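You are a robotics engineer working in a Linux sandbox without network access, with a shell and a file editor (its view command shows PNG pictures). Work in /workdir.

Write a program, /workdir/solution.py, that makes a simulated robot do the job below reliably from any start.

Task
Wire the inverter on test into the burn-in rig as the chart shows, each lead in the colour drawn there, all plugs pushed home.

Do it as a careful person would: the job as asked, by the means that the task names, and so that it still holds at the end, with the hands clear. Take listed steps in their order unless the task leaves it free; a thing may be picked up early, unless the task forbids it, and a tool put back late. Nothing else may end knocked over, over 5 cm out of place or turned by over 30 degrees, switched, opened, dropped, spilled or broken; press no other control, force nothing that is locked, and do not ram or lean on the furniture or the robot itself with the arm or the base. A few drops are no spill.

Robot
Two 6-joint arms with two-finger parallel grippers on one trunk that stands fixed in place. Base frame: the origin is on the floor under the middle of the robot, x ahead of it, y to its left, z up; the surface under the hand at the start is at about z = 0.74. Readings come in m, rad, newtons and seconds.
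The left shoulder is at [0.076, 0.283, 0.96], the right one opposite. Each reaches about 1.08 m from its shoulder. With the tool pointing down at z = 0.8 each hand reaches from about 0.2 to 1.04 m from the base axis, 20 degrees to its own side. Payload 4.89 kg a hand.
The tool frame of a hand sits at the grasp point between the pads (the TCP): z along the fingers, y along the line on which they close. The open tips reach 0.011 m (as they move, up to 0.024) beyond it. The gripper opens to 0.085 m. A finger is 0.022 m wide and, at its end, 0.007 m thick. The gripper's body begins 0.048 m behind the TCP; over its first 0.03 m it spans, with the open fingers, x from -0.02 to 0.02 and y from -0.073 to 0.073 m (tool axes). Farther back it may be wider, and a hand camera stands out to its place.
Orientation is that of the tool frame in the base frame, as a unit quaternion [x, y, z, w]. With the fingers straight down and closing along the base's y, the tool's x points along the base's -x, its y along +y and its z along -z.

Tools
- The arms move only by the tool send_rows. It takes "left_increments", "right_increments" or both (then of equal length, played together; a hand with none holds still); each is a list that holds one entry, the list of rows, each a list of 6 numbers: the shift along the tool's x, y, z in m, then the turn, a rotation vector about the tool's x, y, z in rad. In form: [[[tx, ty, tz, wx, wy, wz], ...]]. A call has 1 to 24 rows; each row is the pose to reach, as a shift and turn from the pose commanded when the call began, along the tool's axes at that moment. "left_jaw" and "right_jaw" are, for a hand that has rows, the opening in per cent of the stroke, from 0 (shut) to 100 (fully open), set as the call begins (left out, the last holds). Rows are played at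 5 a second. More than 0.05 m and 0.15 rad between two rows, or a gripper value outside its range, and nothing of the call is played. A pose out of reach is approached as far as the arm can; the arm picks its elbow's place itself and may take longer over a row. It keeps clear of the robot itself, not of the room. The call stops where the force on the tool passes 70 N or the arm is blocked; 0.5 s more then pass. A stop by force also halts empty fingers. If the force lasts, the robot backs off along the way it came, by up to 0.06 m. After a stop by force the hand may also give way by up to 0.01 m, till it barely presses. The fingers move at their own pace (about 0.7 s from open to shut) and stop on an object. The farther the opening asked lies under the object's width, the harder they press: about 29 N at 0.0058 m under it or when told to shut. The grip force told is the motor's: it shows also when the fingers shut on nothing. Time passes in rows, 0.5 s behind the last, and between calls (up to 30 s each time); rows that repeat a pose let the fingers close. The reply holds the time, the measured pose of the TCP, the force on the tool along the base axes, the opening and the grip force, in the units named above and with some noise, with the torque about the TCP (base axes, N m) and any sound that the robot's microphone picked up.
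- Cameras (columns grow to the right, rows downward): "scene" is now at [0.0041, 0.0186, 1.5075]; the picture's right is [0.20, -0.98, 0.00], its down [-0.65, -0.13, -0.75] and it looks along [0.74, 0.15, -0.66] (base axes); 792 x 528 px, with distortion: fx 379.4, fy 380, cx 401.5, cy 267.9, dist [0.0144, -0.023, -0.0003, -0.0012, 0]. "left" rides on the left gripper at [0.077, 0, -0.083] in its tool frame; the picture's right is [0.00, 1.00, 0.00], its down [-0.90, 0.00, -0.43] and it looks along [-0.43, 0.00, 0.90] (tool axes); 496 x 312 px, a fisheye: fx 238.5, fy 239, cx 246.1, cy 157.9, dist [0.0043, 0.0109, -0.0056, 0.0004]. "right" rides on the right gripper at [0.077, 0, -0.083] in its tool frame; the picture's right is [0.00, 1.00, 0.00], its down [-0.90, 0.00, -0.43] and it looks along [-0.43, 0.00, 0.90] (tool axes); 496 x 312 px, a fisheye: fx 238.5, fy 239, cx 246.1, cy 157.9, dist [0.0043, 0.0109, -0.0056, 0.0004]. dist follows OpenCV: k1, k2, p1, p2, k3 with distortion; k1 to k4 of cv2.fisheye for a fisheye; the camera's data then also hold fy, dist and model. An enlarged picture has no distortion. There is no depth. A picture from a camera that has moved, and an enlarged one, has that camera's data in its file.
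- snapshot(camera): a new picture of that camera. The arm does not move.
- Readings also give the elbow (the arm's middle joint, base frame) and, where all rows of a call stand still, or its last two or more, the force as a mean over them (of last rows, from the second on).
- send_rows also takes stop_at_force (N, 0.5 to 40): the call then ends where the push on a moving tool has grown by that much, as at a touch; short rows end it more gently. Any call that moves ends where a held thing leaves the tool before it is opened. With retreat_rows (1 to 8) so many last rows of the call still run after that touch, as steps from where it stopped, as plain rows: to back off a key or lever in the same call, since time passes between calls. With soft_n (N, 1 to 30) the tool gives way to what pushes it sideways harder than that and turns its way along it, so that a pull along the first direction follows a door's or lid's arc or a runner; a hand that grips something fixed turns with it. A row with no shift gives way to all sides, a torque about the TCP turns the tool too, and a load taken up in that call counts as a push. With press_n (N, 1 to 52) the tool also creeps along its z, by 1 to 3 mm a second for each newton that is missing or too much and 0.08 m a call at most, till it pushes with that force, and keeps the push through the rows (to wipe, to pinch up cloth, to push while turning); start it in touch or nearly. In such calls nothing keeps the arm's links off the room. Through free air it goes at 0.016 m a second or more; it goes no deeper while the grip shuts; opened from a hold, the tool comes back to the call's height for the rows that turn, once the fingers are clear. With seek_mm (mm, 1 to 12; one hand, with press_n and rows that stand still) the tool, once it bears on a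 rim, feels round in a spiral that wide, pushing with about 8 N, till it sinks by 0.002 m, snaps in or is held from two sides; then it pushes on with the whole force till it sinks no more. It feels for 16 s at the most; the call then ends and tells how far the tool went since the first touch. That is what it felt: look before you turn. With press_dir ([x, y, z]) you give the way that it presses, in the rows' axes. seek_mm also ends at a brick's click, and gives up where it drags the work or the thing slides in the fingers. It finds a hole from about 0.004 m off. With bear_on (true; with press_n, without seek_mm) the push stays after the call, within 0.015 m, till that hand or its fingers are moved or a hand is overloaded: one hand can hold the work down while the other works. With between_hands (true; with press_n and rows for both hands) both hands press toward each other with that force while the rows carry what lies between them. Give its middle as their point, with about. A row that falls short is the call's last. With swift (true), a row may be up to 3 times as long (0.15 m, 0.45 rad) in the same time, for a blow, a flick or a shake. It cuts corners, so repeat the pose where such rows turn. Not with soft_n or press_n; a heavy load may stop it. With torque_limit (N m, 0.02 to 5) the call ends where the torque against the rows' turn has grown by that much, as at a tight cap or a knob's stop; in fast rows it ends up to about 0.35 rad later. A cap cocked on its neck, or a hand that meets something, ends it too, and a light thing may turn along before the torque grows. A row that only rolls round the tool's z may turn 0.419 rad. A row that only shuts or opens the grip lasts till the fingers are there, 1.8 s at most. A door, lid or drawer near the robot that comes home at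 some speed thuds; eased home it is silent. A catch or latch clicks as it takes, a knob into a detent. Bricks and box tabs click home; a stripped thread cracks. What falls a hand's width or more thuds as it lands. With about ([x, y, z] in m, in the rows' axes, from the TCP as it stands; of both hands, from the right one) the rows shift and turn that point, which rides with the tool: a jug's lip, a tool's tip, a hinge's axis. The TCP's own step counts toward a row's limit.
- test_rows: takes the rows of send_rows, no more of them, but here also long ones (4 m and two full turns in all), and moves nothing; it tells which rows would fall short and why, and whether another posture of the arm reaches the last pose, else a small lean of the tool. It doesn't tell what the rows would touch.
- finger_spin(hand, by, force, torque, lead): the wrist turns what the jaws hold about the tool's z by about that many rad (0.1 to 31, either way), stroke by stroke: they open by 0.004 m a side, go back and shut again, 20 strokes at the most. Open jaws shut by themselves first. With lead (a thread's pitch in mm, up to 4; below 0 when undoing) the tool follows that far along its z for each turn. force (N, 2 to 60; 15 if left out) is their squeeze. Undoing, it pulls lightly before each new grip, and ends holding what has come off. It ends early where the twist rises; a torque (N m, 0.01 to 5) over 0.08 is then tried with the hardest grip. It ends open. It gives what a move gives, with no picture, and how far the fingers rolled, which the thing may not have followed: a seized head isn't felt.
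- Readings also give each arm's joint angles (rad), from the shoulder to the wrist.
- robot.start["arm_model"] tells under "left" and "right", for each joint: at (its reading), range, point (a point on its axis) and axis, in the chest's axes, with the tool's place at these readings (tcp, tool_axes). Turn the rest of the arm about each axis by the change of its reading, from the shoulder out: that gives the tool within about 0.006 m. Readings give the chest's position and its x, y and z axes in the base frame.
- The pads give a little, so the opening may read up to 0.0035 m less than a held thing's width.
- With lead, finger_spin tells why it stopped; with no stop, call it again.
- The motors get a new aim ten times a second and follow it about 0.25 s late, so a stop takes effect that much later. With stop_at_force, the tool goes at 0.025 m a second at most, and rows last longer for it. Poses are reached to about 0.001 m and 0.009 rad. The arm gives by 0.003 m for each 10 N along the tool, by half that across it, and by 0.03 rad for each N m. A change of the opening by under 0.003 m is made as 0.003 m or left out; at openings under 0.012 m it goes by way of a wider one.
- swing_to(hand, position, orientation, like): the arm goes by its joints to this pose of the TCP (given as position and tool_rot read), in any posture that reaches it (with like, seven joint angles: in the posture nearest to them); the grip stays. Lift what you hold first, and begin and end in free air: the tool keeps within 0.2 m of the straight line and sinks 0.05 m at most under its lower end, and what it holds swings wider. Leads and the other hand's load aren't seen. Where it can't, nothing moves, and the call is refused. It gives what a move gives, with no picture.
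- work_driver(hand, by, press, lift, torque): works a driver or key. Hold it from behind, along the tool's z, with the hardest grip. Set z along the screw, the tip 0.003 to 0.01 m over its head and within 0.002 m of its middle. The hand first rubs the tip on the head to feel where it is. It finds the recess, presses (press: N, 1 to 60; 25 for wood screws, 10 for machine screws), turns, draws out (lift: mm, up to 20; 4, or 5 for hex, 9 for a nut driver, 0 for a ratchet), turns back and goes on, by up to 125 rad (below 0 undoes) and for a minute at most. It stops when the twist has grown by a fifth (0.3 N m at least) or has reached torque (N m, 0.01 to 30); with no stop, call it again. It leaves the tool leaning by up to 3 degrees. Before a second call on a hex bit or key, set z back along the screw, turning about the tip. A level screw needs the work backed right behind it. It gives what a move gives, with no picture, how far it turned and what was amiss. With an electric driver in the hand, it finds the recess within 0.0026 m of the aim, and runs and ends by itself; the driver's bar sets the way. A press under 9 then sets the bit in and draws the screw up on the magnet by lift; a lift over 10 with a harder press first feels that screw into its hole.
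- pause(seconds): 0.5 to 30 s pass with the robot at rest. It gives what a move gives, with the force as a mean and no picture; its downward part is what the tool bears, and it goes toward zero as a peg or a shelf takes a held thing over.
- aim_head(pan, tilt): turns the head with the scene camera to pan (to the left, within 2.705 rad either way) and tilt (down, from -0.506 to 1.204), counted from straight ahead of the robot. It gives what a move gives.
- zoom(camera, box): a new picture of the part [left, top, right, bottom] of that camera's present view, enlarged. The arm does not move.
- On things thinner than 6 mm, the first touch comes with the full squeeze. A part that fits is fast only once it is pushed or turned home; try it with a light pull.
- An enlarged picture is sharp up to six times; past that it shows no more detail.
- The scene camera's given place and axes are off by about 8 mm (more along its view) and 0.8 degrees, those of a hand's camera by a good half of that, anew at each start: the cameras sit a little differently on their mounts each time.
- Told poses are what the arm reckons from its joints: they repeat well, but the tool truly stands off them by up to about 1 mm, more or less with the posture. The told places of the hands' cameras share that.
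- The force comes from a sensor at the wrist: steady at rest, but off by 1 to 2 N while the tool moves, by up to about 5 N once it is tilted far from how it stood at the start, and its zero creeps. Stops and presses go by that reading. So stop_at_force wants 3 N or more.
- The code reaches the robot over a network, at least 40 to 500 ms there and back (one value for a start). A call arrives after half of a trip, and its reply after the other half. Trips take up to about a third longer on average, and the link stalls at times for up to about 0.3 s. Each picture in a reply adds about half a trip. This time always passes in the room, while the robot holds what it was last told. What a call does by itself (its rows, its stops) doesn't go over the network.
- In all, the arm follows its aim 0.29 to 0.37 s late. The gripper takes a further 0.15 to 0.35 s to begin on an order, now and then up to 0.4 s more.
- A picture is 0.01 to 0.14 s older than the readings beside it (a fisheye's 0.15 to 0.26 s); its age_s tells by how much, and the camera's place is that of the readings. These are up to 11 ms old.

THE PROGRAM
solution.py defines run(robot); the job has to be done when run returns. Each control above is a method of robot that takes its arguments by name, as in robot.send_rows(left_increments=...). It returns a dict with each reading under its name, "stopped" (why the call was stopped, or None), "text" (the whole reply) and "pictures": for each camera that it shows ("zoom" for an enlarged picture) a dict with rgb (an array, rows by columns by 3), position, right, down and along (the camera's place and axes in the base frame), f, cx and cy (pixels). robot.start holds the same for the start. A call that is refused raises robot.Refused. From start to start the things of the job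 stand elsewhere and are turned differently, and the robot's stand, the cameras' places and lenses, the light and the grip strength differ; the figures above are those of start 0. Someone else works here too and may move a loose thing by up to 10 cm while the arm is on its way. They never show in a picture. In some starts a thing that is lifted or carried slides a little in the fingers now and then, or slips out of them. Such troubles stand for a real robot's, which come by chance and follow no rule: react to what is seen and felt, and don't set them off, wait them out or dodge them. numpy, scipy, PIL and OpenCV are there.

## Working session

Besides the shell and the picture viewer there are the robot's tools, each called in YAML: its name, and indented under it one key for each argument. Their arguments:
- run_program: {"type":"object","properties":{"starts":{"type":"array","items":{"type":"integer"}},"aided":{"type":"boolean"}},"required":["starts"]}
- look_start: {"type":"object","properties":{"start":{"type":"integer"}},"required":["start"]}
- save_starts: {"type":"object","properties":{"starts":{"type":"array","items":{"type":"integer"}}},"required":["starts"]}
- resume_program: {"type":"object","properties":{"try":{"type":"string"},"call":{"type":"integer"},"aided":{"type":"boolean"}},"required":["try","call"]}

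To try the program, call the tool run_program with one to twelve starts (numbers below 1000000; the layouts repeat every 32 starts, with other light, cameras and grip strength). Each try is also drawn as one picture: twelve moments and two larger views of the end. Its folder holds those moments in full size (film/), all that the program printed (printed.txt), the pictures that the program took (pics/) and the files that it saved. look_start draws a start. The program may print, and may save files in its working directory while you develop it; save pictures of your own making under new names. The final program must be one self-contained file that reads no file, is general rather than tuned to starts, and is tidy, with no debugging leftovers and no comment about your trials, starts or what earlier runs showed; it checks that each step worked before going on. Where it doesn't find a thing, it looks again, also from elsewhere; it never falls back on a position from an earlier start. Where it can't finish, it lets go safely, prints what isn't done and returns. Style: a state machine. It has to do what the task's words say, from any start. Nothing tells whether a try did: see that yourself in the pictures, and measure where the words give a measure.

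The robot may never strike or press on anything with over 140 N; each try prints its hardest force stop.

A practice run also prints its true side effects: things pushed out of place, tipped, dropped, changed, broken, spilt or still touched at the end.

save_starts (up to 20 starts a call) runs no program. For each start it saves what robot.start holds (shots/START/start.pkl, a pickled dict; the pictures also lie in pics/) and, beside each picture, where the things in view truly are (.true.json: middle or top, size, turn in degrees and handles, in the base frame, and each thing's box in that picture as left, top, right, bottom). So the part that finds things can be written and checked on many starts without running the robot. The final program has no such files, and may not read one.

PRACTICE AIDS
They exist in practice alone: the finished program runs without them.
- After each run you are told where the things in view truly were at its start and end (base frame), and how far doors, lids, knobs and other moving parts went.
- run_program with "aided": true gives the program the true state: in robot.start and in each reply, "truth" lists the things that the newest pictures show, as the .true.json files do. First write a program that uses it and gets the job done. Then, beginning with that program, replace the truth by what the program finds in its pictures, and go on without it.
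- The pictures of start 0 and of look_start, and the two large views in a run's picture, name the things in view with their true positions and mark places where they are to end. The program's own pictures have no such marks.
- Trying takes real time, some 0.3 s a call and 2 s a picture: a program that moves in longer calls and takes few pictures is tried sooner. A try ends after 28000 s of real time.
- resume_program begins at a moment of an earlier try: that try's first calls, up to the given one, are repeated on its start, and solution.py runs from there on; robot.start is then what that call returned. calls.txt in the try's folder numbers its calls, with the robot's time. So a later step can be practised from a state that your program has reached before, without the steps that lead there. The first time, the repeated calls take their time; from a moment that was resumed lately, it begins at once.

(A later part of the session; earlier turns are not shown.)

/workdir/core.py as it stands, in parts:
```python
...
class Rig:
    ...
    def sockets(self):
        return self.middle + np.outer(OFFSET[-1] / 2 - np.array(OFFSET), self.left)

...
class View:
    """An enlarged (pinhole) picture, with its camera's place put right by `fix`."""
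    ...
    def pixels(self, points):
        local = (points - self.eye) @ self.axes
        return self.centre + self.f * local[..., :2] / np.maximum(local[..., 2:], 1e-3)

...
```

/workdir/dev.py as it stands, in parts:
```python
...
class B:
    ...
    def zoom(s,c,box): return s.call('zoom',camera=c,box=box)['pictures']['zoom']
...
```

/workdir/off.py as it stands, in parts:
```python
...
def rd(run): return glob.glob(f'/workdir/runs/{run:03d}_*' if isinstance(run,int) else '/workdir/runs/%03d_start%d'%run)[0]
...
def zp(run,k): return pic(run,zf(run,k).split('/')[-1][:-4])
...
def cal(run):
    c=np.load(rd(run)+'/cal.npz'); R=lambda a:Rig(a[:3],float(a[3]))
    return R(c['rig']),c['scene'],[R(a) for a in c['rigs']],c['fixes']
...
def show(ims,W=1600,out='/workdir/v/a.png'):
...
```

View /workdir/v/a.png

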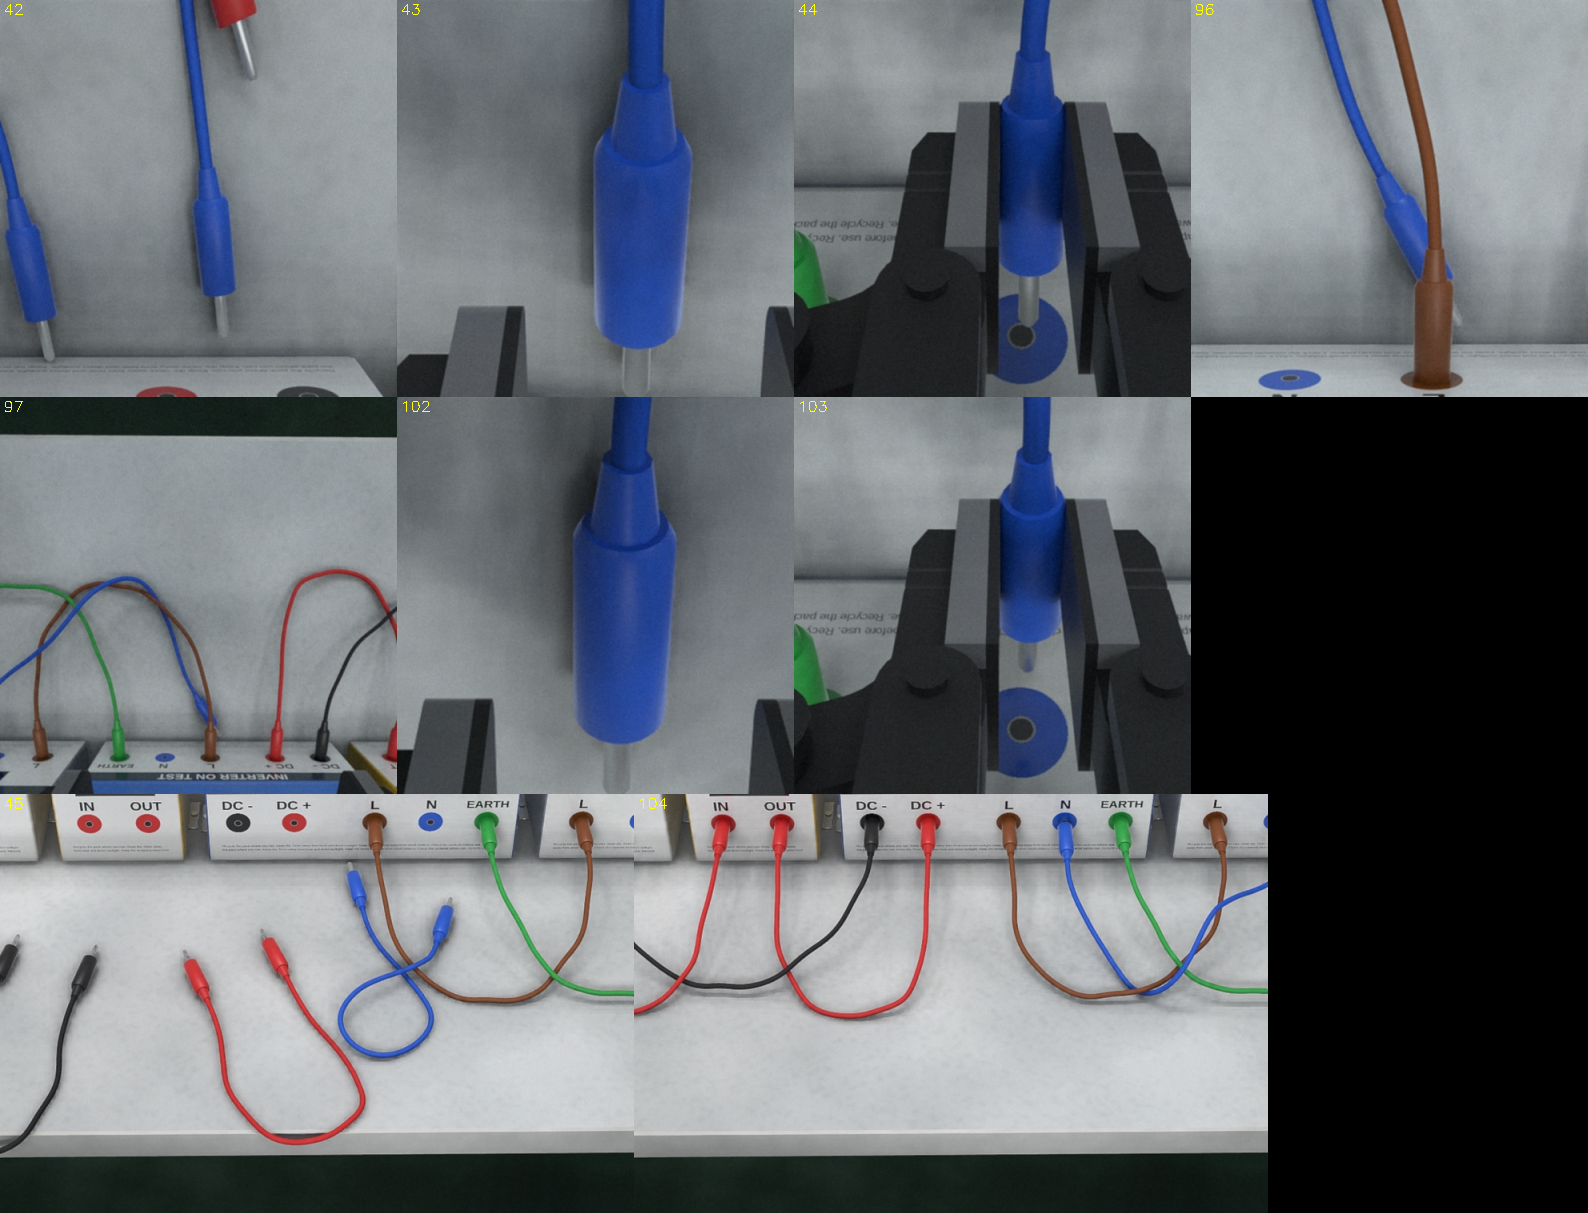

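```bash
cd /workdir && python - <<'E'
from off import *
run=(10,1); rig,sf,rigs,fixes=cal(run); ims=[]
n=len(glob.glob(rd(run)+'/pics/*zoom.png'))
for k in (104,107,110,n-3):
    v=View(zp(run,k),sf); u=v.pixels(rig.sockets[7]).astype(int)
    ims.append(cv2.resize(v.rgb[max(u[1]-25,0):u[1]+75,u[0]-50:u[0]+50].astype(np.uint8),None,fx=4,fy=4,interpolation=cv2.INTER_CUBIC))
for k in (103,38,92,44): ims.append(View(zp(run,k),sf).rgb[:,60:460].astype(np.uint8))
show(ims)
E
grep -E "^(press|relief)" runs/010_start1/log.txt | tail -22; ls runs/010_start1/film
```

```text
press [0.0039 0.0005 0.0035] [-39.8  -7.1  10.3] 0.0047 False
press [0.0043 0.0005 0.0038] [-60.8 -10.3  14.6] 0.0047 False
relief 0.0071
press [0.0007 0.0002 0.0004] [-22.8  -4.3   3. ] 0.0071 False
press [0.0032 0.0003 0.0014] [-35.5  -6.4   7.2] 0.0077 False
press [0.0039 0.0005 0.0016] [-56.2  -9.3  10.8] 0.0077 False
relief 0.0071
press [0.0005 0.0002 0.0003] [-22.5  -4.    3.2] 0.0071 False
press [ 0.0036  0.0004 -0.0003] [-34.2  -5.9   5. ] 0.0077 False
press [ 0.0046  0.0003 -0.0003] [-52.9  -8.    7. ] 0.0081 False
relief 0.0071
press [0.0006 0.     0.0003] [-22.6  -3.6   4.5] 0.0071 False
press [ 0.0037  0.0003 -0.0004] [-34.   -5.9   5.4] 0.0077 False
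press [ 0.0043  0.0003 -0.    ] [-53.   -8.8   8.9] 0.0077 False
relief 0.0071
press [ 0.0007  0.0005 -0.    ] [-18.8  -3.3   2.9] 0.0071 False
press [ 0.0038  0.0005 -0.0004] [-31.9  -5.7   5.1] 0.0077 False
press [ 0.0047  0.0004 -0.0003] [-50.2  -8.2   8.4] 0.0077 False
relief 0.0071
press [0.0007 0.0005 0.0004] [-19.4  -3.8   2.8] 0.0071 False
press [ 0.0035  0.0004 -0.0001] [-33.2  -5.8   4.7] 0.0077 False
press [ 0.0042  0.0003 -0.    ] [-49.1  -8.1   6.6] 0.0077 False
00_0s.png
01_33s.png
02_73s.png
03_98s.png
04_151s.png
05_227s.png
06_313s.png
07_453s.png
08_626s.png
09_735s.png
10_864s.png
11_990s.png
```

View /workdir/v/a.png

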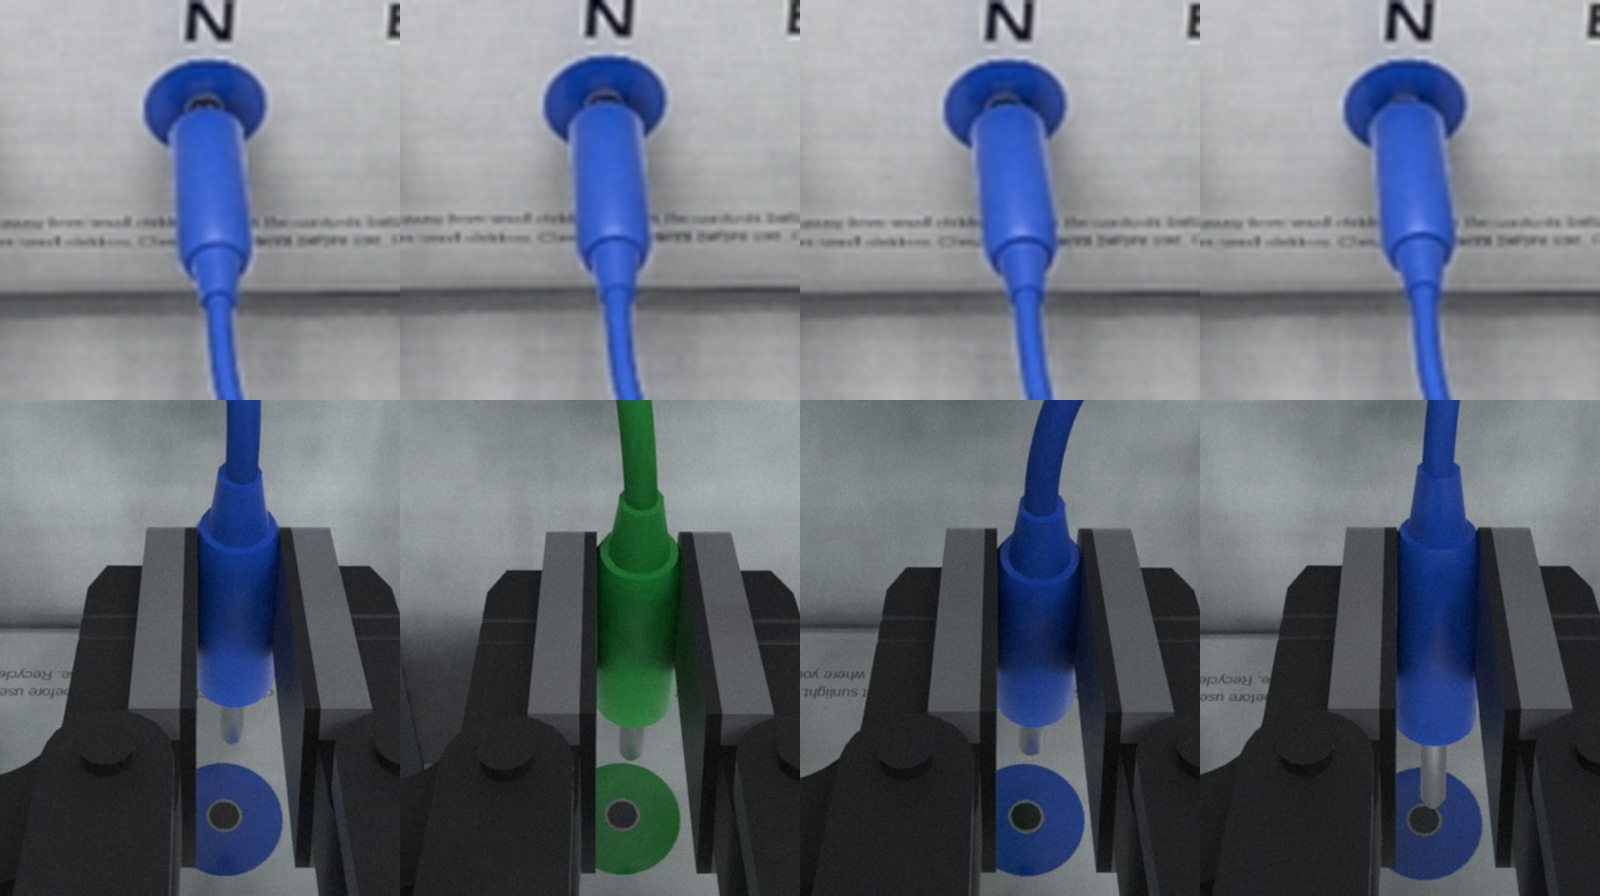

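```bash
cd /workdir; wc -l src/*.py; cat src/a_head.py src/b_vision.py
```

```text
  155 src/a_head.py
  433 src/b_vision.py
  137 src/c_robot.py
  210 src/d_plan.py
  322 src/e_job.py
   42 src/z_dev.py
 1299 total
"""Wires the inverter on test into the burn-in rig.

The scene camera surveys the bench, and a hand's camera guides each grasp and each
insertion.  The job itself is the state machine in the class Job.
"""
import itertools
from dataclasses import dataclass

import cv2
import numpy as np
from scipy import ndimage
from scipy.optimize import least_squares
from scipy.spatial import cKDTree
from scipy.spatial.transform import Rotation

UP = np.array([0.0, 0.0, 1.0])

# The rig.  Its twelve sockets, from left to right: name, colour, distance from the first.
SOCKETS = [
    ("supply +", "red", 0.0), ("supply -", "black", 0.050),
    ("ammeter IN", "red", 0.141), ("ammeter OUT", "red", 0.189),
    ("inverter DC-", "black", 0.263), ("inverter DC+", "red", 0.309),
    ("inverter L", "brown", 0.375), ("inverter N", "blue", 0.421),
    ("inverter EARTH", "green", 0.467),
    ("load L", "brown", 0.545), ("load N", "blue", 0.595), ("load EARTH", "green", 0.645),
]
NAME, COLOUR, OFFSET = zip(*SOCKETS)
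CHART = [(0, 2), (1, 4), (3, 5), (6, 9), (7, 10), (8, 11)]
COLOURS = ("red", "black", "brown", "blue", "green")
SOCKET_HEIGHT = 0.042
DISC_RADIUS = 0.010
RING_RADIUS = 0.0028
RIG_HEIGHT = 0.130
RIG_HALF_WIDTH = 0.39
BENCH_HEIGHT = 0.74
BENCH_DEPTH = 0.28

# A lead.  Places along a plug count from its middle toward its pin.
TAIL, SHOULDER, FACE, TIP = -0.028, -0.018, 0.012, 0.028
TAIL_RADIUS, NECK_RADIUS, BODY_RADIUS, RIM_RADIUS = 0.0026, 0.0040, 0.0060, 0.0054
CABLE_RADIUS, CABLE_LENGTH = 0.002, 0.35

# The hands.
STROKE = 0.085
FINGER_REACH = 0.024
FINGER_HALF_WIDTH = 0.011
FINGER_THICKNESS = 0.007
WORK_TILT = 0.25
ARM_FOOT = np.array([0.06, 0.42])
ARM_REACH = 0.90
WRIST_LENGTH = 0.25
ARM_GIVE = 0.00022

# The job: how far a seated plug may seem to stand out, and how many setbacks a socket may have.
HOME_GAP = 0.0015
PATIENCE = 8


def unit(v):
    return v / np.linalg.norm(v, axis=-1, keepdims=True)


def heading(yaw):
    return np.stack([np.cos(yaw), np.sin(yaw), np.zeros_like(yaw)], -1)


def wrapped(angle):
    return (angle + np.pi) % (2 * np.pi) - np.pi


def ramp(value, zero, one):
    return np.clip((value - zero) / (one - zero), 0, 1)


def turned(rotvec):
    return Rotation.from_rotvec(rotvec).as_matrix()


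def pointing(yaw, tilt):
    """The tool's axes when its fingers point down, leaning by `tilt` toward `yaw`."""
    return turned(yaw * UP) @ turned([0, -tilt, 0]) @ np.diag([-1.0, 1.0, -1.0])


@dataclass
class Pose:
    position: np.ndarray
    axes: np.ndarray

    @property
    def yaw(self):
        return np.arctan2(-self.axes[0, 1], self.axes[1, 1])

    def shifted(self, shift):
        return Pose(self.position + shift, self.axes)

    def local(self, points):
        return (points - self.position) @ self.axes

    def outer(self, points):
        return self.position + points @ self.axes.T


@dataclass
class Rig:
    """The row of sockets: its middle, and the way that plugs go in."""
    middle: np.ndarray
    yaw: float = 0.0

    @property
    def inward(self):
        return heading(self.yaw)

    @property
    def left(self):
        return heading(self.yaw + np.pi / 2)

    @property
    def sockets(self):
        return self.middle + np.outer(OFFSET[-1] / 2 - np.array(OFFSET), self.left)

    @property
    def bench(self):
        return self.middle[2] - SOCKET_HEIGHT

    def depth(self, points):
        """How far points lie behind the panels; below zero in front of them."""
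        return (points - self.middle) @ self.inward

    def on_bench(self, depth, left, height=0.0):
        return self.middle + depth * self.inward + left * self.left + (height - SOCKET_HEIGHT) * UP

    def seated(self, socket):
        """The plug as it sits when it is home in this socket."""
        return Plug(COLOUR[socket], self.sockets[socket] - FACE * self.inward, self.inward)


@dataclass(eq=False)
class Plug:
    colour: str
    middle: np.ndarray
    axis: np.ndarray

    @property
    def yaw(self):
        return np.arctan2(self.axis[1], self.axis[0])

    def at(self, along):
        return self.middle + np.multiply.outer(along, self.axis)

    def seen_from(self, pose):
        return Plug(self.colour, pose.local(self.middle), self.axis @ pose.axes)

    def carried_by(self, pose):
        return Plug(self.colour, pose.outer(self.middle), pose.axes @ self.axis)


# ---------------------------------------------------------------- pictures

def camera_pose(picture):
    u, _, vt = np.linalg.svd(np.column_stack([picture[k] for k in ("right", "down", "along")]))
    return Pose(np.array(picture["position"], float), u @ vt)


class View:
    """An enlarged (pinhole) picture, with its camera's place put right by `fix`."""

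    def __init__(self, picture, fix):
        self.rgb = picture["rgb"].astype(np.float32)
        self.told = camera_pose(picture)
        self.f, self.centre = picture["f"], np.array([picture["cx"], picture["cy"]])
        dimmest = self.rgb.min(2)
        low, high = np.percentile(dimmest, [82, 97])
        self.white = np.median(self.rgb[(dimmest >= low) & (dimmest <= high)], axis=0) + 1
        self.put_right(fix)

    def put_right(self, fix):
        self.eye = self.told.outer(fix[:3])
        self.axes = self.told.axes @ turned(fix[3:])

    def pixels(self, points):
        local = (points - self.eye) @ self.axes
        return self.centre + self.f * local[..., :2] / np.maximum(local[..., 2:], 1e-3)

    def pixel_size(self, point):
        return np.linalg.norm(point - self.eye) / self.f

    def sample(self, points):
        """White-balanced colours at a grid of points; NaN outside the picture."""
        uv = self.pixels(points).astype(np.float32)
        rgb = cv2.remap(self.rgb, uv[..., 0], uv[..., 1], cv2.INTER_LINEAR,
                        borderMode=cv2.BORDER_CONSTANT, borderValue=(np.nan,) * 3)
        return rgb / self.white


def colour_shares(rgb, ground=1.0):
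    """For each colour of lead, how much (0 to 1) the white-balanced pixels look like it."""
    rgb = np.nan_to_num(rgb, nan=1.0)
    red, green, blue = np.moveaxis(rgb, -1, 0)
    high = rgb.max(-1)
    chroma = high - rgb.min(-1)
    vivid = ramp(chroma / (high + 1e-3), 0.22, 0.42) * ramp(chroma, 0.05, 0.11)
    brownish = ramp((green - blue) / (chroma + 1e-3), 0.10, 0.22)
    return {"red": vivid * (red >= high) * (1 - brownish),
            "brown": vivid * (red >= high) * brownish,
            "blue": vivid * (blue >= high),
            "green": vivid * (green >= high),
            "black": (1 - vivid) * ramp(high / ground, 0.58, 0.38)}


def paleness(rgb):
    """High on the bench and the panels, low on every lead and socket."""
    return np.nan_to_num(1.5 * rgb.min(-1) - 0.5 * rgb.max(-1))


# ---------------------------------------------------------------- the rig

def spokes(rig, count):
    angles = np.linspace(0, 2 * np.pi, count, endpoint=False)
    return np.outer(np.cos(angles), rig.left) + np.outer(np.sin(angles), UP), angles


def refine_disc(view, rig, centre):
    """The exact middle of the round disc near this point of the panels, or None."""
    ways, angles = spokes(rig, 48)
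    basis = np.column_stack([np.cos(angles), np.sin(angles), np.ones(48),
                             np.cos(2 * angles), np.sin(2 * angles)])
    radii = np.arange(0.006, 0.0145, 0.0001)
    tolerance = max(0.0004, 0.6 * view.pixel_size(centre))
    for _ in range(2):
        profile = paleness(view.sample(centre + ways[:, None] * radii[:, None]))
        slope = ndimage.gaussian_filter1d(profile, 4, axis=1, order=1, mode="nearest")
        edge = radii[slope.argmax(1)]
        good = slope.max(1) > 0.5 * np.median(slope.max(1))
        for factor in (3, 1.5, 1):
            if good.sum() < 20:
                return None
            fit = np.linalg.lstsq(basis[good], edge[good], rcond=None)[0]
            good = np.abs(basis @ fit - edge) < factor * tolerance
        centre = centre + fit[0] * rig.left + fit[1] * UP
    return centre if good.sum() >= 40 else None


def find_discs(view, rig, half_height):
    """Coloured discs on a pale ground in the plane of the panels: [(colour, point)]."""
    step = 0.0007
    points = (rig.middle + np.arange(-half_height, half_height, step)[:, None, None] * UP
              + np.arange(-0.55, 0.55, step)[:, None] * rig.left)
    shade = np.log(np.nan_to_num(view.sample(points)).min(2) + 0.04)
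    size = int(1.4 * DISC_RADIUS / step)
    rows, columns = np.mgrid[-size:size + 1, -size:size + 1] * step / DISC_RADIUS
    radius, angle = np.hypot(rows, columns), np.arctan2(rows, columns)
    contrast = np.inf
    for way in np.arange(8) * np.pi / 4:
        sector = np.cos(angle - way) > 0.85
        inner = sector & (radius > 0.45) & (radius < 0.8)
        outer = sector & (radius > 1.13) & (radius < 1.35)
        kernel = outer / outer.sum() - inner / inner.sum()
        contrast = np.minimum(contrast, cv2.filter2D(shade, -1, kernel))
    peaks = (contrast == ndimage.maximum_filter(contrast, 2 * size)) & (contrast > 0.3)
    discs = []
    for point in points[peaks]:
        centre = refine_disc(view, rig, point)
        if centre is not None:
            rings = centre + DISC_RADIUS * np.multiply.outer([0.65, 1.25], spokes(rig, 16)[0])
            inside, outside = np.median(np.nan_to_num(view.sample(rings)), axis=1)
            shares = colour_shares(inside / (outside + 1e-3))
            discs.append((max(shares, key=shares.get), centre))
    return discs


def match_discs(discs, rig, stretch, slack):
    """Which disc is which socket, by their colours and spacing: {socket: point}."""
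    sockets, best = rig.sockets, {}
    named = [(i, point) for colour, point in discs for i in range(12) if COLOUR[i] == colour
             and np.linalg.norm(point - sockets[i]) < slack]
    for (i, first), (j, second) in itertools.permutations(named, 2):
        if i >= j:
            continue
        run = (second - first) / (OFFSET[j] - OFFSET[i])
        if np.linalg.norm(run + rig.left) < stretch:
            match = {k: point for k, point in named
                     if np.linalg.norm(first + run * (OFFSET[k] - OFFSET[i]) - point) < 0.005}
            best = max(best, match, key=len)
    return best


def sight(view, rig, half_height, stretch, slack):
    """The view, with the sockets that it shows: (view, {socket: pixel})."""
    match = match_discs(find_discs(view, rig, half_height), rig, stretch, slack)
    return view, {socket: view.pixels(point) for socket, point in match.items()}


def adjust(sightings, rig, rig_doubt, fix_doubt):
    """Fits the rig's place and the camera's mounting error to [(view, {socket: pixel})].

    Returns the rig, the error, and the typical misfit in pixels.
    """
    doubt = np.concatenate([rig_doubt, np.repeat(fix_doubt, 3)])

    def unpack(x):
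        change = x * doubt
        return Rig(rig.middle + change[:3], rig.yaw + change[3]), change[4:]

    def misfit(x):
        trial, fix = unpack(x)
        errors = []
        for view, seen in sightings:
            view.put_right(fix)
            errors.append(view.pixels(trial.sockets[list(seen)]) - np.array(list(seen.values())))
        return np.concatenate(errors).ravel()

    x = least_squares(lambda x: np.concatenate([misfit(x) / 0.4, x]), np.zeros(10)).x
    return *unpack(x), np.sqrt(np.mean(misfit(x) ** 2))


def find_hole(view, rig, guess):
    """The middle of the pale ring round a socket's hole near `guess`, or None.

    Of the points on the line of sight it gives the nearest to `guess`.
    """
    step, half = 0.0001, 85
    span = np.arange(-half, half + 1) * step
    points = guess + span[:, None, None] * UP + span[:, None] * rig.left
    shade = np.log(np.nan_to_num(view.sample(points)).min(2) + 0.04)
    rows, columns = np.mgrid[-42:43, -42:43] * step
    off_ring, angle = np.hypot(rows, columns) - RING_RADIUS, np.arctan2(rows, columns)
    ridges = []
    for way in np.arange(8) * np.pi / 4:
        sector = np.cos(angle - way) > 0.92
        bands = [sector & (np.abs(off_ring - at) < 0.0002) for at in (0, -0.0008, 0.0008)]
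        ring, inside, outside = (cv2.filter2D(shade, -1, band / band.sum()) for band in bands)
        ridges.append(ring - np.maximum(inside, outside))
    score = np.sort(ridges, axis=0)[:6].mean(0)[42:-42, 42:-42]
    best = np.unravel_index(score.argmax(), score.shape)
    if score[best] < 0.12:
        return None
    ray = unit(points[42:-42, 42:-42][best] - view.eye)
    return view.eye + ray * (ray @ (guess - view.eye))


# ---------------------------------------------------------------- plugs

def outline(plug, eye, held=False):
    """Points on the outline of a plug's coloured part as seen from `eye`.

    Returns the points, their outward normals and their places along the plug.  The flanks
    of a held plug's body are left out, since the fingers touch them.
    """
    to_eye = eye - plug.middle
    near = unit(to_eye - (to_eye @ plug.axis) * plug.axis)
    side = np.cross(plug.axis, near)
    facing = -np.sign(to_eye @ plug.axis + 1e-9)
    flare = (NECK_RADIUS - TAIL_RADIUS) / (SHOULDER - TAIL)
    taper = (RIM_RADIUS - BODY_RADIUS) / (FACE - TAIL)
    flanks = [(s, TAIL_RADIUS + flare * (s - TAIL), flare) for s in np.linspace(-0.027, -0.023, 6)]
    if not held:
        flanks += [(s, BODY_RADIUS + taper * (s - TAIL), taper) for s in np.linspace(-0.016, 0.011, 12)]
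    rims = ([(FACE, RIM_RADIUS, a, 1) for a in np.linspace(0.45, 1.15, 7)]
            + [(SHOULDER, RIM_RADIUS, a, -1) for a in (0.85, 1.0)]
            + [(TAIL, TAIL_RADIUS, a, -1) for a in (1.0, 1.15)])
    rows = []
    for out in (side, -side):
        for along, radius, slope in flanks:
            lean = -slope * facing * abs(to_eye @ plug.axis) / (to_eye @ near)
            lean = np.clip(radius / (to_eye @ near) - lean, -0.9, 0.9)
            spoke = out * np.sqrt(1 - lean ** 2) + near * lean
            rows.append((plug.at(along) + radius * spoke, plug.axis + slope * spoke, out, along))
        for along, radius, angle, end in rims:
            bulge = near * facing * end
            spoke = out * np.sin(angle) + bulge * np.cos(angle)
            tangent = out * np.cos(angle) - bulge * np.sin(angle)
            rows.append((plug.at(along) + radius * spoke, tangent, out + end * plug.axis, along))
    points, tangents, outward, along = (np.array(column) for column in zip(*rows))
    normals = unit(np.cross(points - eye, tangents))
    return points, normals * np.sign(np.sum(normals * outward, 1))[:, None], along


def edge_merit(colour, inside, outside):
    """How much (0 to 1) pairs of pixels look like a plug of this colour against paler ground."""
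    ground = np.nan_to_num(outside.min(-1)) + 1e-3
    own = colour_shares(inside, 1.5 * ground)[colour]
    return (ramp(own, 0.2, 0.6) * ramp(paleness(outside) - paleness(inside), 0.05, 0.10)
            * np.isfinite(inside[..., 0]))


def plug_edges(view, plug, reach, held):
    """Where the picture shows the plug's outline: points, normals and outward offsets."""
    points, normals, _ = outline(plug, view.eye, held)
    pixel = view.pixel_size(plug.middle)
    step = max(pixel / 2, 0.00005)
    band = round(max(2.5 * pixel, 0.0005 if held else 0.001) / step)
    count = int(reach / step) + band + 1
    offsets = np.arange(-count, count + 1) * step
    rgb = view.sample(points[:, None] + offsets[:, None] * normals[:, None])
    pale = paleness(rgb)
    slope = ndimage.gaussian_filter1d(pale, max(pixel / step, 1.5), axis=1, order=1, mode="nearest")
    merit = slope * edge_merit(plug.colour, np.roll(rgb, band, 1), np.roll(rgb, -band, 1))
    merit[:, :band + 1] = merit[:, -band - 1:] = 0
    index, rows = merit.argmax(1), np.arange(len(points))
    before, peak, after = (slope[rows, index + k] for k in (-1, 0, 1))
    found = (merit[rows, index] > 0) & (peak >= before) & (peak >= after)
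    nudge = 0.5 * (before - after) / np.minimum(before - 2 * peak + after, -1e-9)
    return points[found], normals[found], (offsets[index] + nudge * step)[found]


def fit_plug(views, plug, doubt, reach=0.003, held=False):
    """Fits a plug to its outline in the views.  Returns it and the share of outline that agrees.

    `doubt` tells how far it may lie from where it is given: along, sideways, upward,
    in yaw and in pitch.  Blur and gloss swell or shrink the outline, so the widths of the
    body and of the strain relief are fitted too.
    """
    side = unit(np.cross(UP, plug.axis))
    frame = np.array([plug.axis, side, np.cross(plug.axis, side)])
    noise = 0.00005 + 0.3 * np.mean([view.pixel_size(plug.middle) for view in views])
    doubt, change, fitted = np.append(doubt, [0.0002, 0.0004]), np.zeros(7), plug
    for scale in (1, 1, 0.6, 0.4, 0.25, 0.15, 0.1):
        window = max(reach * scale, 5 * noise)
        edges = [plug_edges(view, fitted, window, held) for view in views]
        points, normals, offsets = (np.concatenate(part) for part in zip(*edges))
        arms = np.cross(points - fitted.middle, normals)
        relief = (points - fitted.middle) @ fitted.axis < SHOULDER - 0.002
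        slopes = np.column_stack([normals @ frame.T, arms @ frame[2], -arms @ frame[1], ~relief, relief])
        offsets, step = offsets - slopes[:, 5:] @ change[5:], np.zeros(7)
        for _ in range(4):
            weight = 1 / (1 + ((offsets - slopes @ step) / (0.4 * window)) ** 2) ** 2 / (2 * noise) ** 2
            step = np.linalg.solve(slopes.T * weight @ slopes + np.diag(doubt ** -2),
                                   slopes.T * weight @ offsets - change / doubt ** 2)
        change += step
        fitted = Plug(plug.colour, plug.middle + change[:3] @ frame,
                      unit(plug.axis + np.tan(change[3:5]) @ frame[1:]))
    agreeing = np.abs(offsets - slopes @ step) < 2.5 * noise
    return fitted, agreeing.sum() / (len(views) * len(outline(plug, views[0].eye, held)[0]))


def search_held_plug(view, plug):
    """The least slide between the fingers that lays the plug's outline on the picture's."""
    side = unit(np.cross(UP, plug.axis))
    up = np.cross(plug.axis, side)
    across = unit(np.cross(side, plug.middle - view.eye))
    slides = np.linspace(-0.012, 0.012, 81)
    best, best_score = plug, -np.inf
    for pitch, aside in itertools.product(np.linspace(-0.5, 0.5, 41), (0, -0.0005, 0.0005, -0.001, 0.001)):
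        trial = Plug(plug.colour, plug.middle + aside * side, unit(plug.axis + np.tan(pitch) * up))
        points, normals, _ = outline(trial, view.eye, held=True)
        points = points + np.outer(slides, across)[:, None]
        inside, outside = (view.sample(points + gap * normals) for gap in (-0.0004, 0.0004))
        score = edge_merit(plug.colour, inside, outside).sum(1) - 200 * np.abs(slides) - 4 * abs(pitch)
        if score.max() > best_score:
            best_score = score.max()
            best = Plug(plug.colour, trial.middle + slides[score.argmax()] * across, trial.axis)
    return best


class Plan:
    """A map of the leads in a box of the bench, from views that were taken from one place."""

    def __init__(self, views, rig, low, high, step):
        self.rig, self.low, self.step, self.eye = rig, np.array(low[:2]), step, views[0].eye
        self.level = rig.bench + BODY_RADIUS
        x, y = np.meshgrid(*(np.arange(a, b, step) for a, b in zip(low[:2], high[:2])), indexing="ij")
        self.points = np.stack([x, y, np.full_like(x, self.level)], -1)
        rgb = views[0].sample(self.points)
        for view in views[1:]:
            rgb = np.where(np.isnan(rgb), view.sample(self.points), rgb)
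        size = int(0.04 / step) | 1
        smooth = cv2.blur(np.nan_to_num(rgb, nan=1.0).min(2), (3, 3))
        ground = cv2.morphologyEx(smooth, cv2.MORPH_CLOSE, np.ones((size, size), np.uint8))
        self.shares = colour_shares(rgb, ground + 1e-3)
        depth = rig.depth(self.points)
        for colour in ("black", "green"):
            self.shares[colour] *= (ground > 0.35) & (depth > -BENCH_DEPTH)
        self.bench = (depth < -0.005) & (depth > -BENCH_DEPTH)
        self.taken = np.maximum(np.minimum(sum(self.shares.values()), 1), np.isnan(rgb[..., 0]))

    def flattened(self, points):
        """Where points show on the map."""
        return self.eye + (points - self.eye) * (self.level - self.eye[2]) / (points - self.eye)[..., 2:]

    def read(self, layer, points, outside=0.0):
        index = np.rint((points[..., :2] - self.low) / self.step).astype(int)
        within = np.all((index >= 0) & (index < layer.shape), -1)
        index = np.where(within[..., None], index, 0)
        return np.where(within, layer[index[..., 0], index[..., 1]], outside)

    def add_pins(self, plugs):
        """Marks the bare pins as taken, since their metal looks like the bench."""
        for plug in plugs:
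            self.taken[self.near(plug.at(np.linspace(FACE, TIP, 9)), 0.0025)] = 1

    def near(self, points, distance):
        """The cells of the map within this distance of the points."""
        gaps = cKDTree(points[:, :2]).query(self.points[..., :2], distance_upper_bound=distance)[0]
        return np.isfinite(gaps)

    def others(self, colour):
        return np.minimum(sum(self.shares[other] for other in COLOURS if other != colour), 1)

    def plugs(self, colour):
        """The loose plugs of one colour, the clearest first."""
        own = self.shares[colour] * self.bench
        other = self.others(colour) * self.bench
        width = int(0.008 / self.step) | 1
        thick = cv2.blur(own, (width, width)) > 0.6
        labels, count = ndimage.label(thick)
        stride = max(round(0.0015 / self.step), 1)
        found = []
        for label in range(1, count + 1):
            blob = labels == label
            if blob.sum() * self.step ** 2 > 3e-5:
                blob = ndimage.binary_dilation(blob, iterations=2 * stride)
                spots = self.points[::stride, ::stride][blob[::stride, ::stride]][:3000]
                found += self._match(colour, spots, own + 0.6 * other, own)
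        kept = []
        for _, plug in sorted(found, key=lambda item: -item[0]):
            gaps = [np.linalg.norm(plug.at(np.linspace(-0.014, 0.008, 5))[:, None]
                                   - rival.at(np.linspace(SHOULDER, FACE, 9)), axis=2).min()
                    for rival in kept]
            if min(gaps, default=1) > 0.007:
                kept.append(plug)
        return kept

    def _match(self, colour, spots, covered, own):
        """Tries a plug's shape at these spots in every direction: [(score, plug)]."""
        centre, found = spots.mean(0), []
        for yaw in np.arange(72) * np.pi / 36:
            plug = Plug(colour, centre, heading(yaw))
            points, normals, along = outline(plug, self.eye)
            body = (along > SHOULDER) & (along < FACE)

            def mean(layer, probes):
                return self.read(layer, spots[:, None] + self.flattened(probes) - centre).mean(1)

            core = np.vstack([(points - 0.0018 * normals)[body | (along == FACE)],
                              plug.at(np.linspace(-0.014, 0.009, 8))])
            filled, truly = mean(np.minimum(covered, 1), core), mean(own, core)
            score = (filled - 0.4 * mean(own, (points + 0.003 * normals)[body])
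                     + 0.25 * (mean(covered, plug.at(np.linspace(-0.034, -0.021, 6))) - 1)
                     - 0.25 * mean(own, np.vstack([(points + 0.003 * normals)[along == FACE],
                                                   plug.at(np.linspace(0.021, 0.030, 10))]))
                     - 0.25 * mean(own, (points + 0.0028 * normals)[along < SHOULDER]))
            score = np.where((truly > 0.55) & (score > 0.6), score, 0)
            for _ in range(3):
                best = score.argmax()
                if score[best] > 0:
                    found.append((score[best], Plug(colour, spots[best], plug.axis)))
                score[np.linalg.norm(spots - spots[best], axis=1) < 0.01] = 0
        return found

    def follow(self, plug, length):
        """Follows the cable from a plug's tail, by a beam search that favours gentle bends.

        Returns, for each 5 mm of the way, the surviving (paths, headings, scores).
        """
        own = self.shares[plug.colour]
        width = int(0.003 / self.step) | 1
        merit = cv2.blur(np.maximum(own, 0.5 * self.others(plug.colour)), (width, width)) - 0.7
        start, behind = self.flattened(plug.at(np.array([TAIL, TAIL - 0.01])))
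        yaws = np.full(5, np.arctan2(*(behind - start)[1::-1]))
        paths = (start + np.outer(np.linspace(-0.003, 0.003, 5), heading(yaws[0] + np.pi / 2)))[:, None]
        scores, stages = np.zeros(5), []
        bends = np.array([0, -0.1, 0.1, -0.22, 0.22, -0.4, 0.4, -0.65, 0.65])
        for _ in range(round(length / 0.005)):
            yaw = (yaws[:, None] + bends).ravel()
            parent = np.repeat(np.arange(len(yaws)), len(bends))
            end = paths[parent, -1] + 0.005 * heading(yaw)
            score = (scores[parent] + self.read(merit, end, -0.2) - 1.5 * np.tile(bends, len(yaws)) ** 2
                     + self.read(merit, end - 0.0025 * heading(yaw), -0.2))
            order = np.argsort(-score)
            cells = np.rint(np.column_stack([end[order, :2] / 0.0015, yaw[order] / 0.15])).astype(int)
            keep = order[np.sort(np.unique(cells, axis=0, return_index=True)[1])[:400]]
            paths = np.concatenate([paths[parent[keep]], end[keep, None]], 1)
            yaws, scores = yaw[keep], score[keep]
            stages.append((paths, yaws, scores))
        return stages

    def links(self, plug, ends):
        """How well the cable from `plug` leads to each of the plugs `ends`."""
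        best = np.full(len(ends), -100.0)
        for paths, yaws, scores in self.follow(plug, CABLE_LENGTH + 0.07):
            stretch = (0.005 * (paths.shape[1] - 1) - CABLE_LENGTH) / 0.03
            for i, end in enumerate(ends):
                tail, middle = self.flattened(end.at(np.array([TAIL, 0.0])))
                miss = np.linalg.norm(paths[:, -1] - tail, axis=1) / 0.006
                skew = wrapped(yaws - np.arctan2(*(middle - tail)[1::-1])) / 0.5
                best[i] = max(best[i], np.max(scores - miss ** 2 - skew ** 2 - stretch ** 2))
        return best
```

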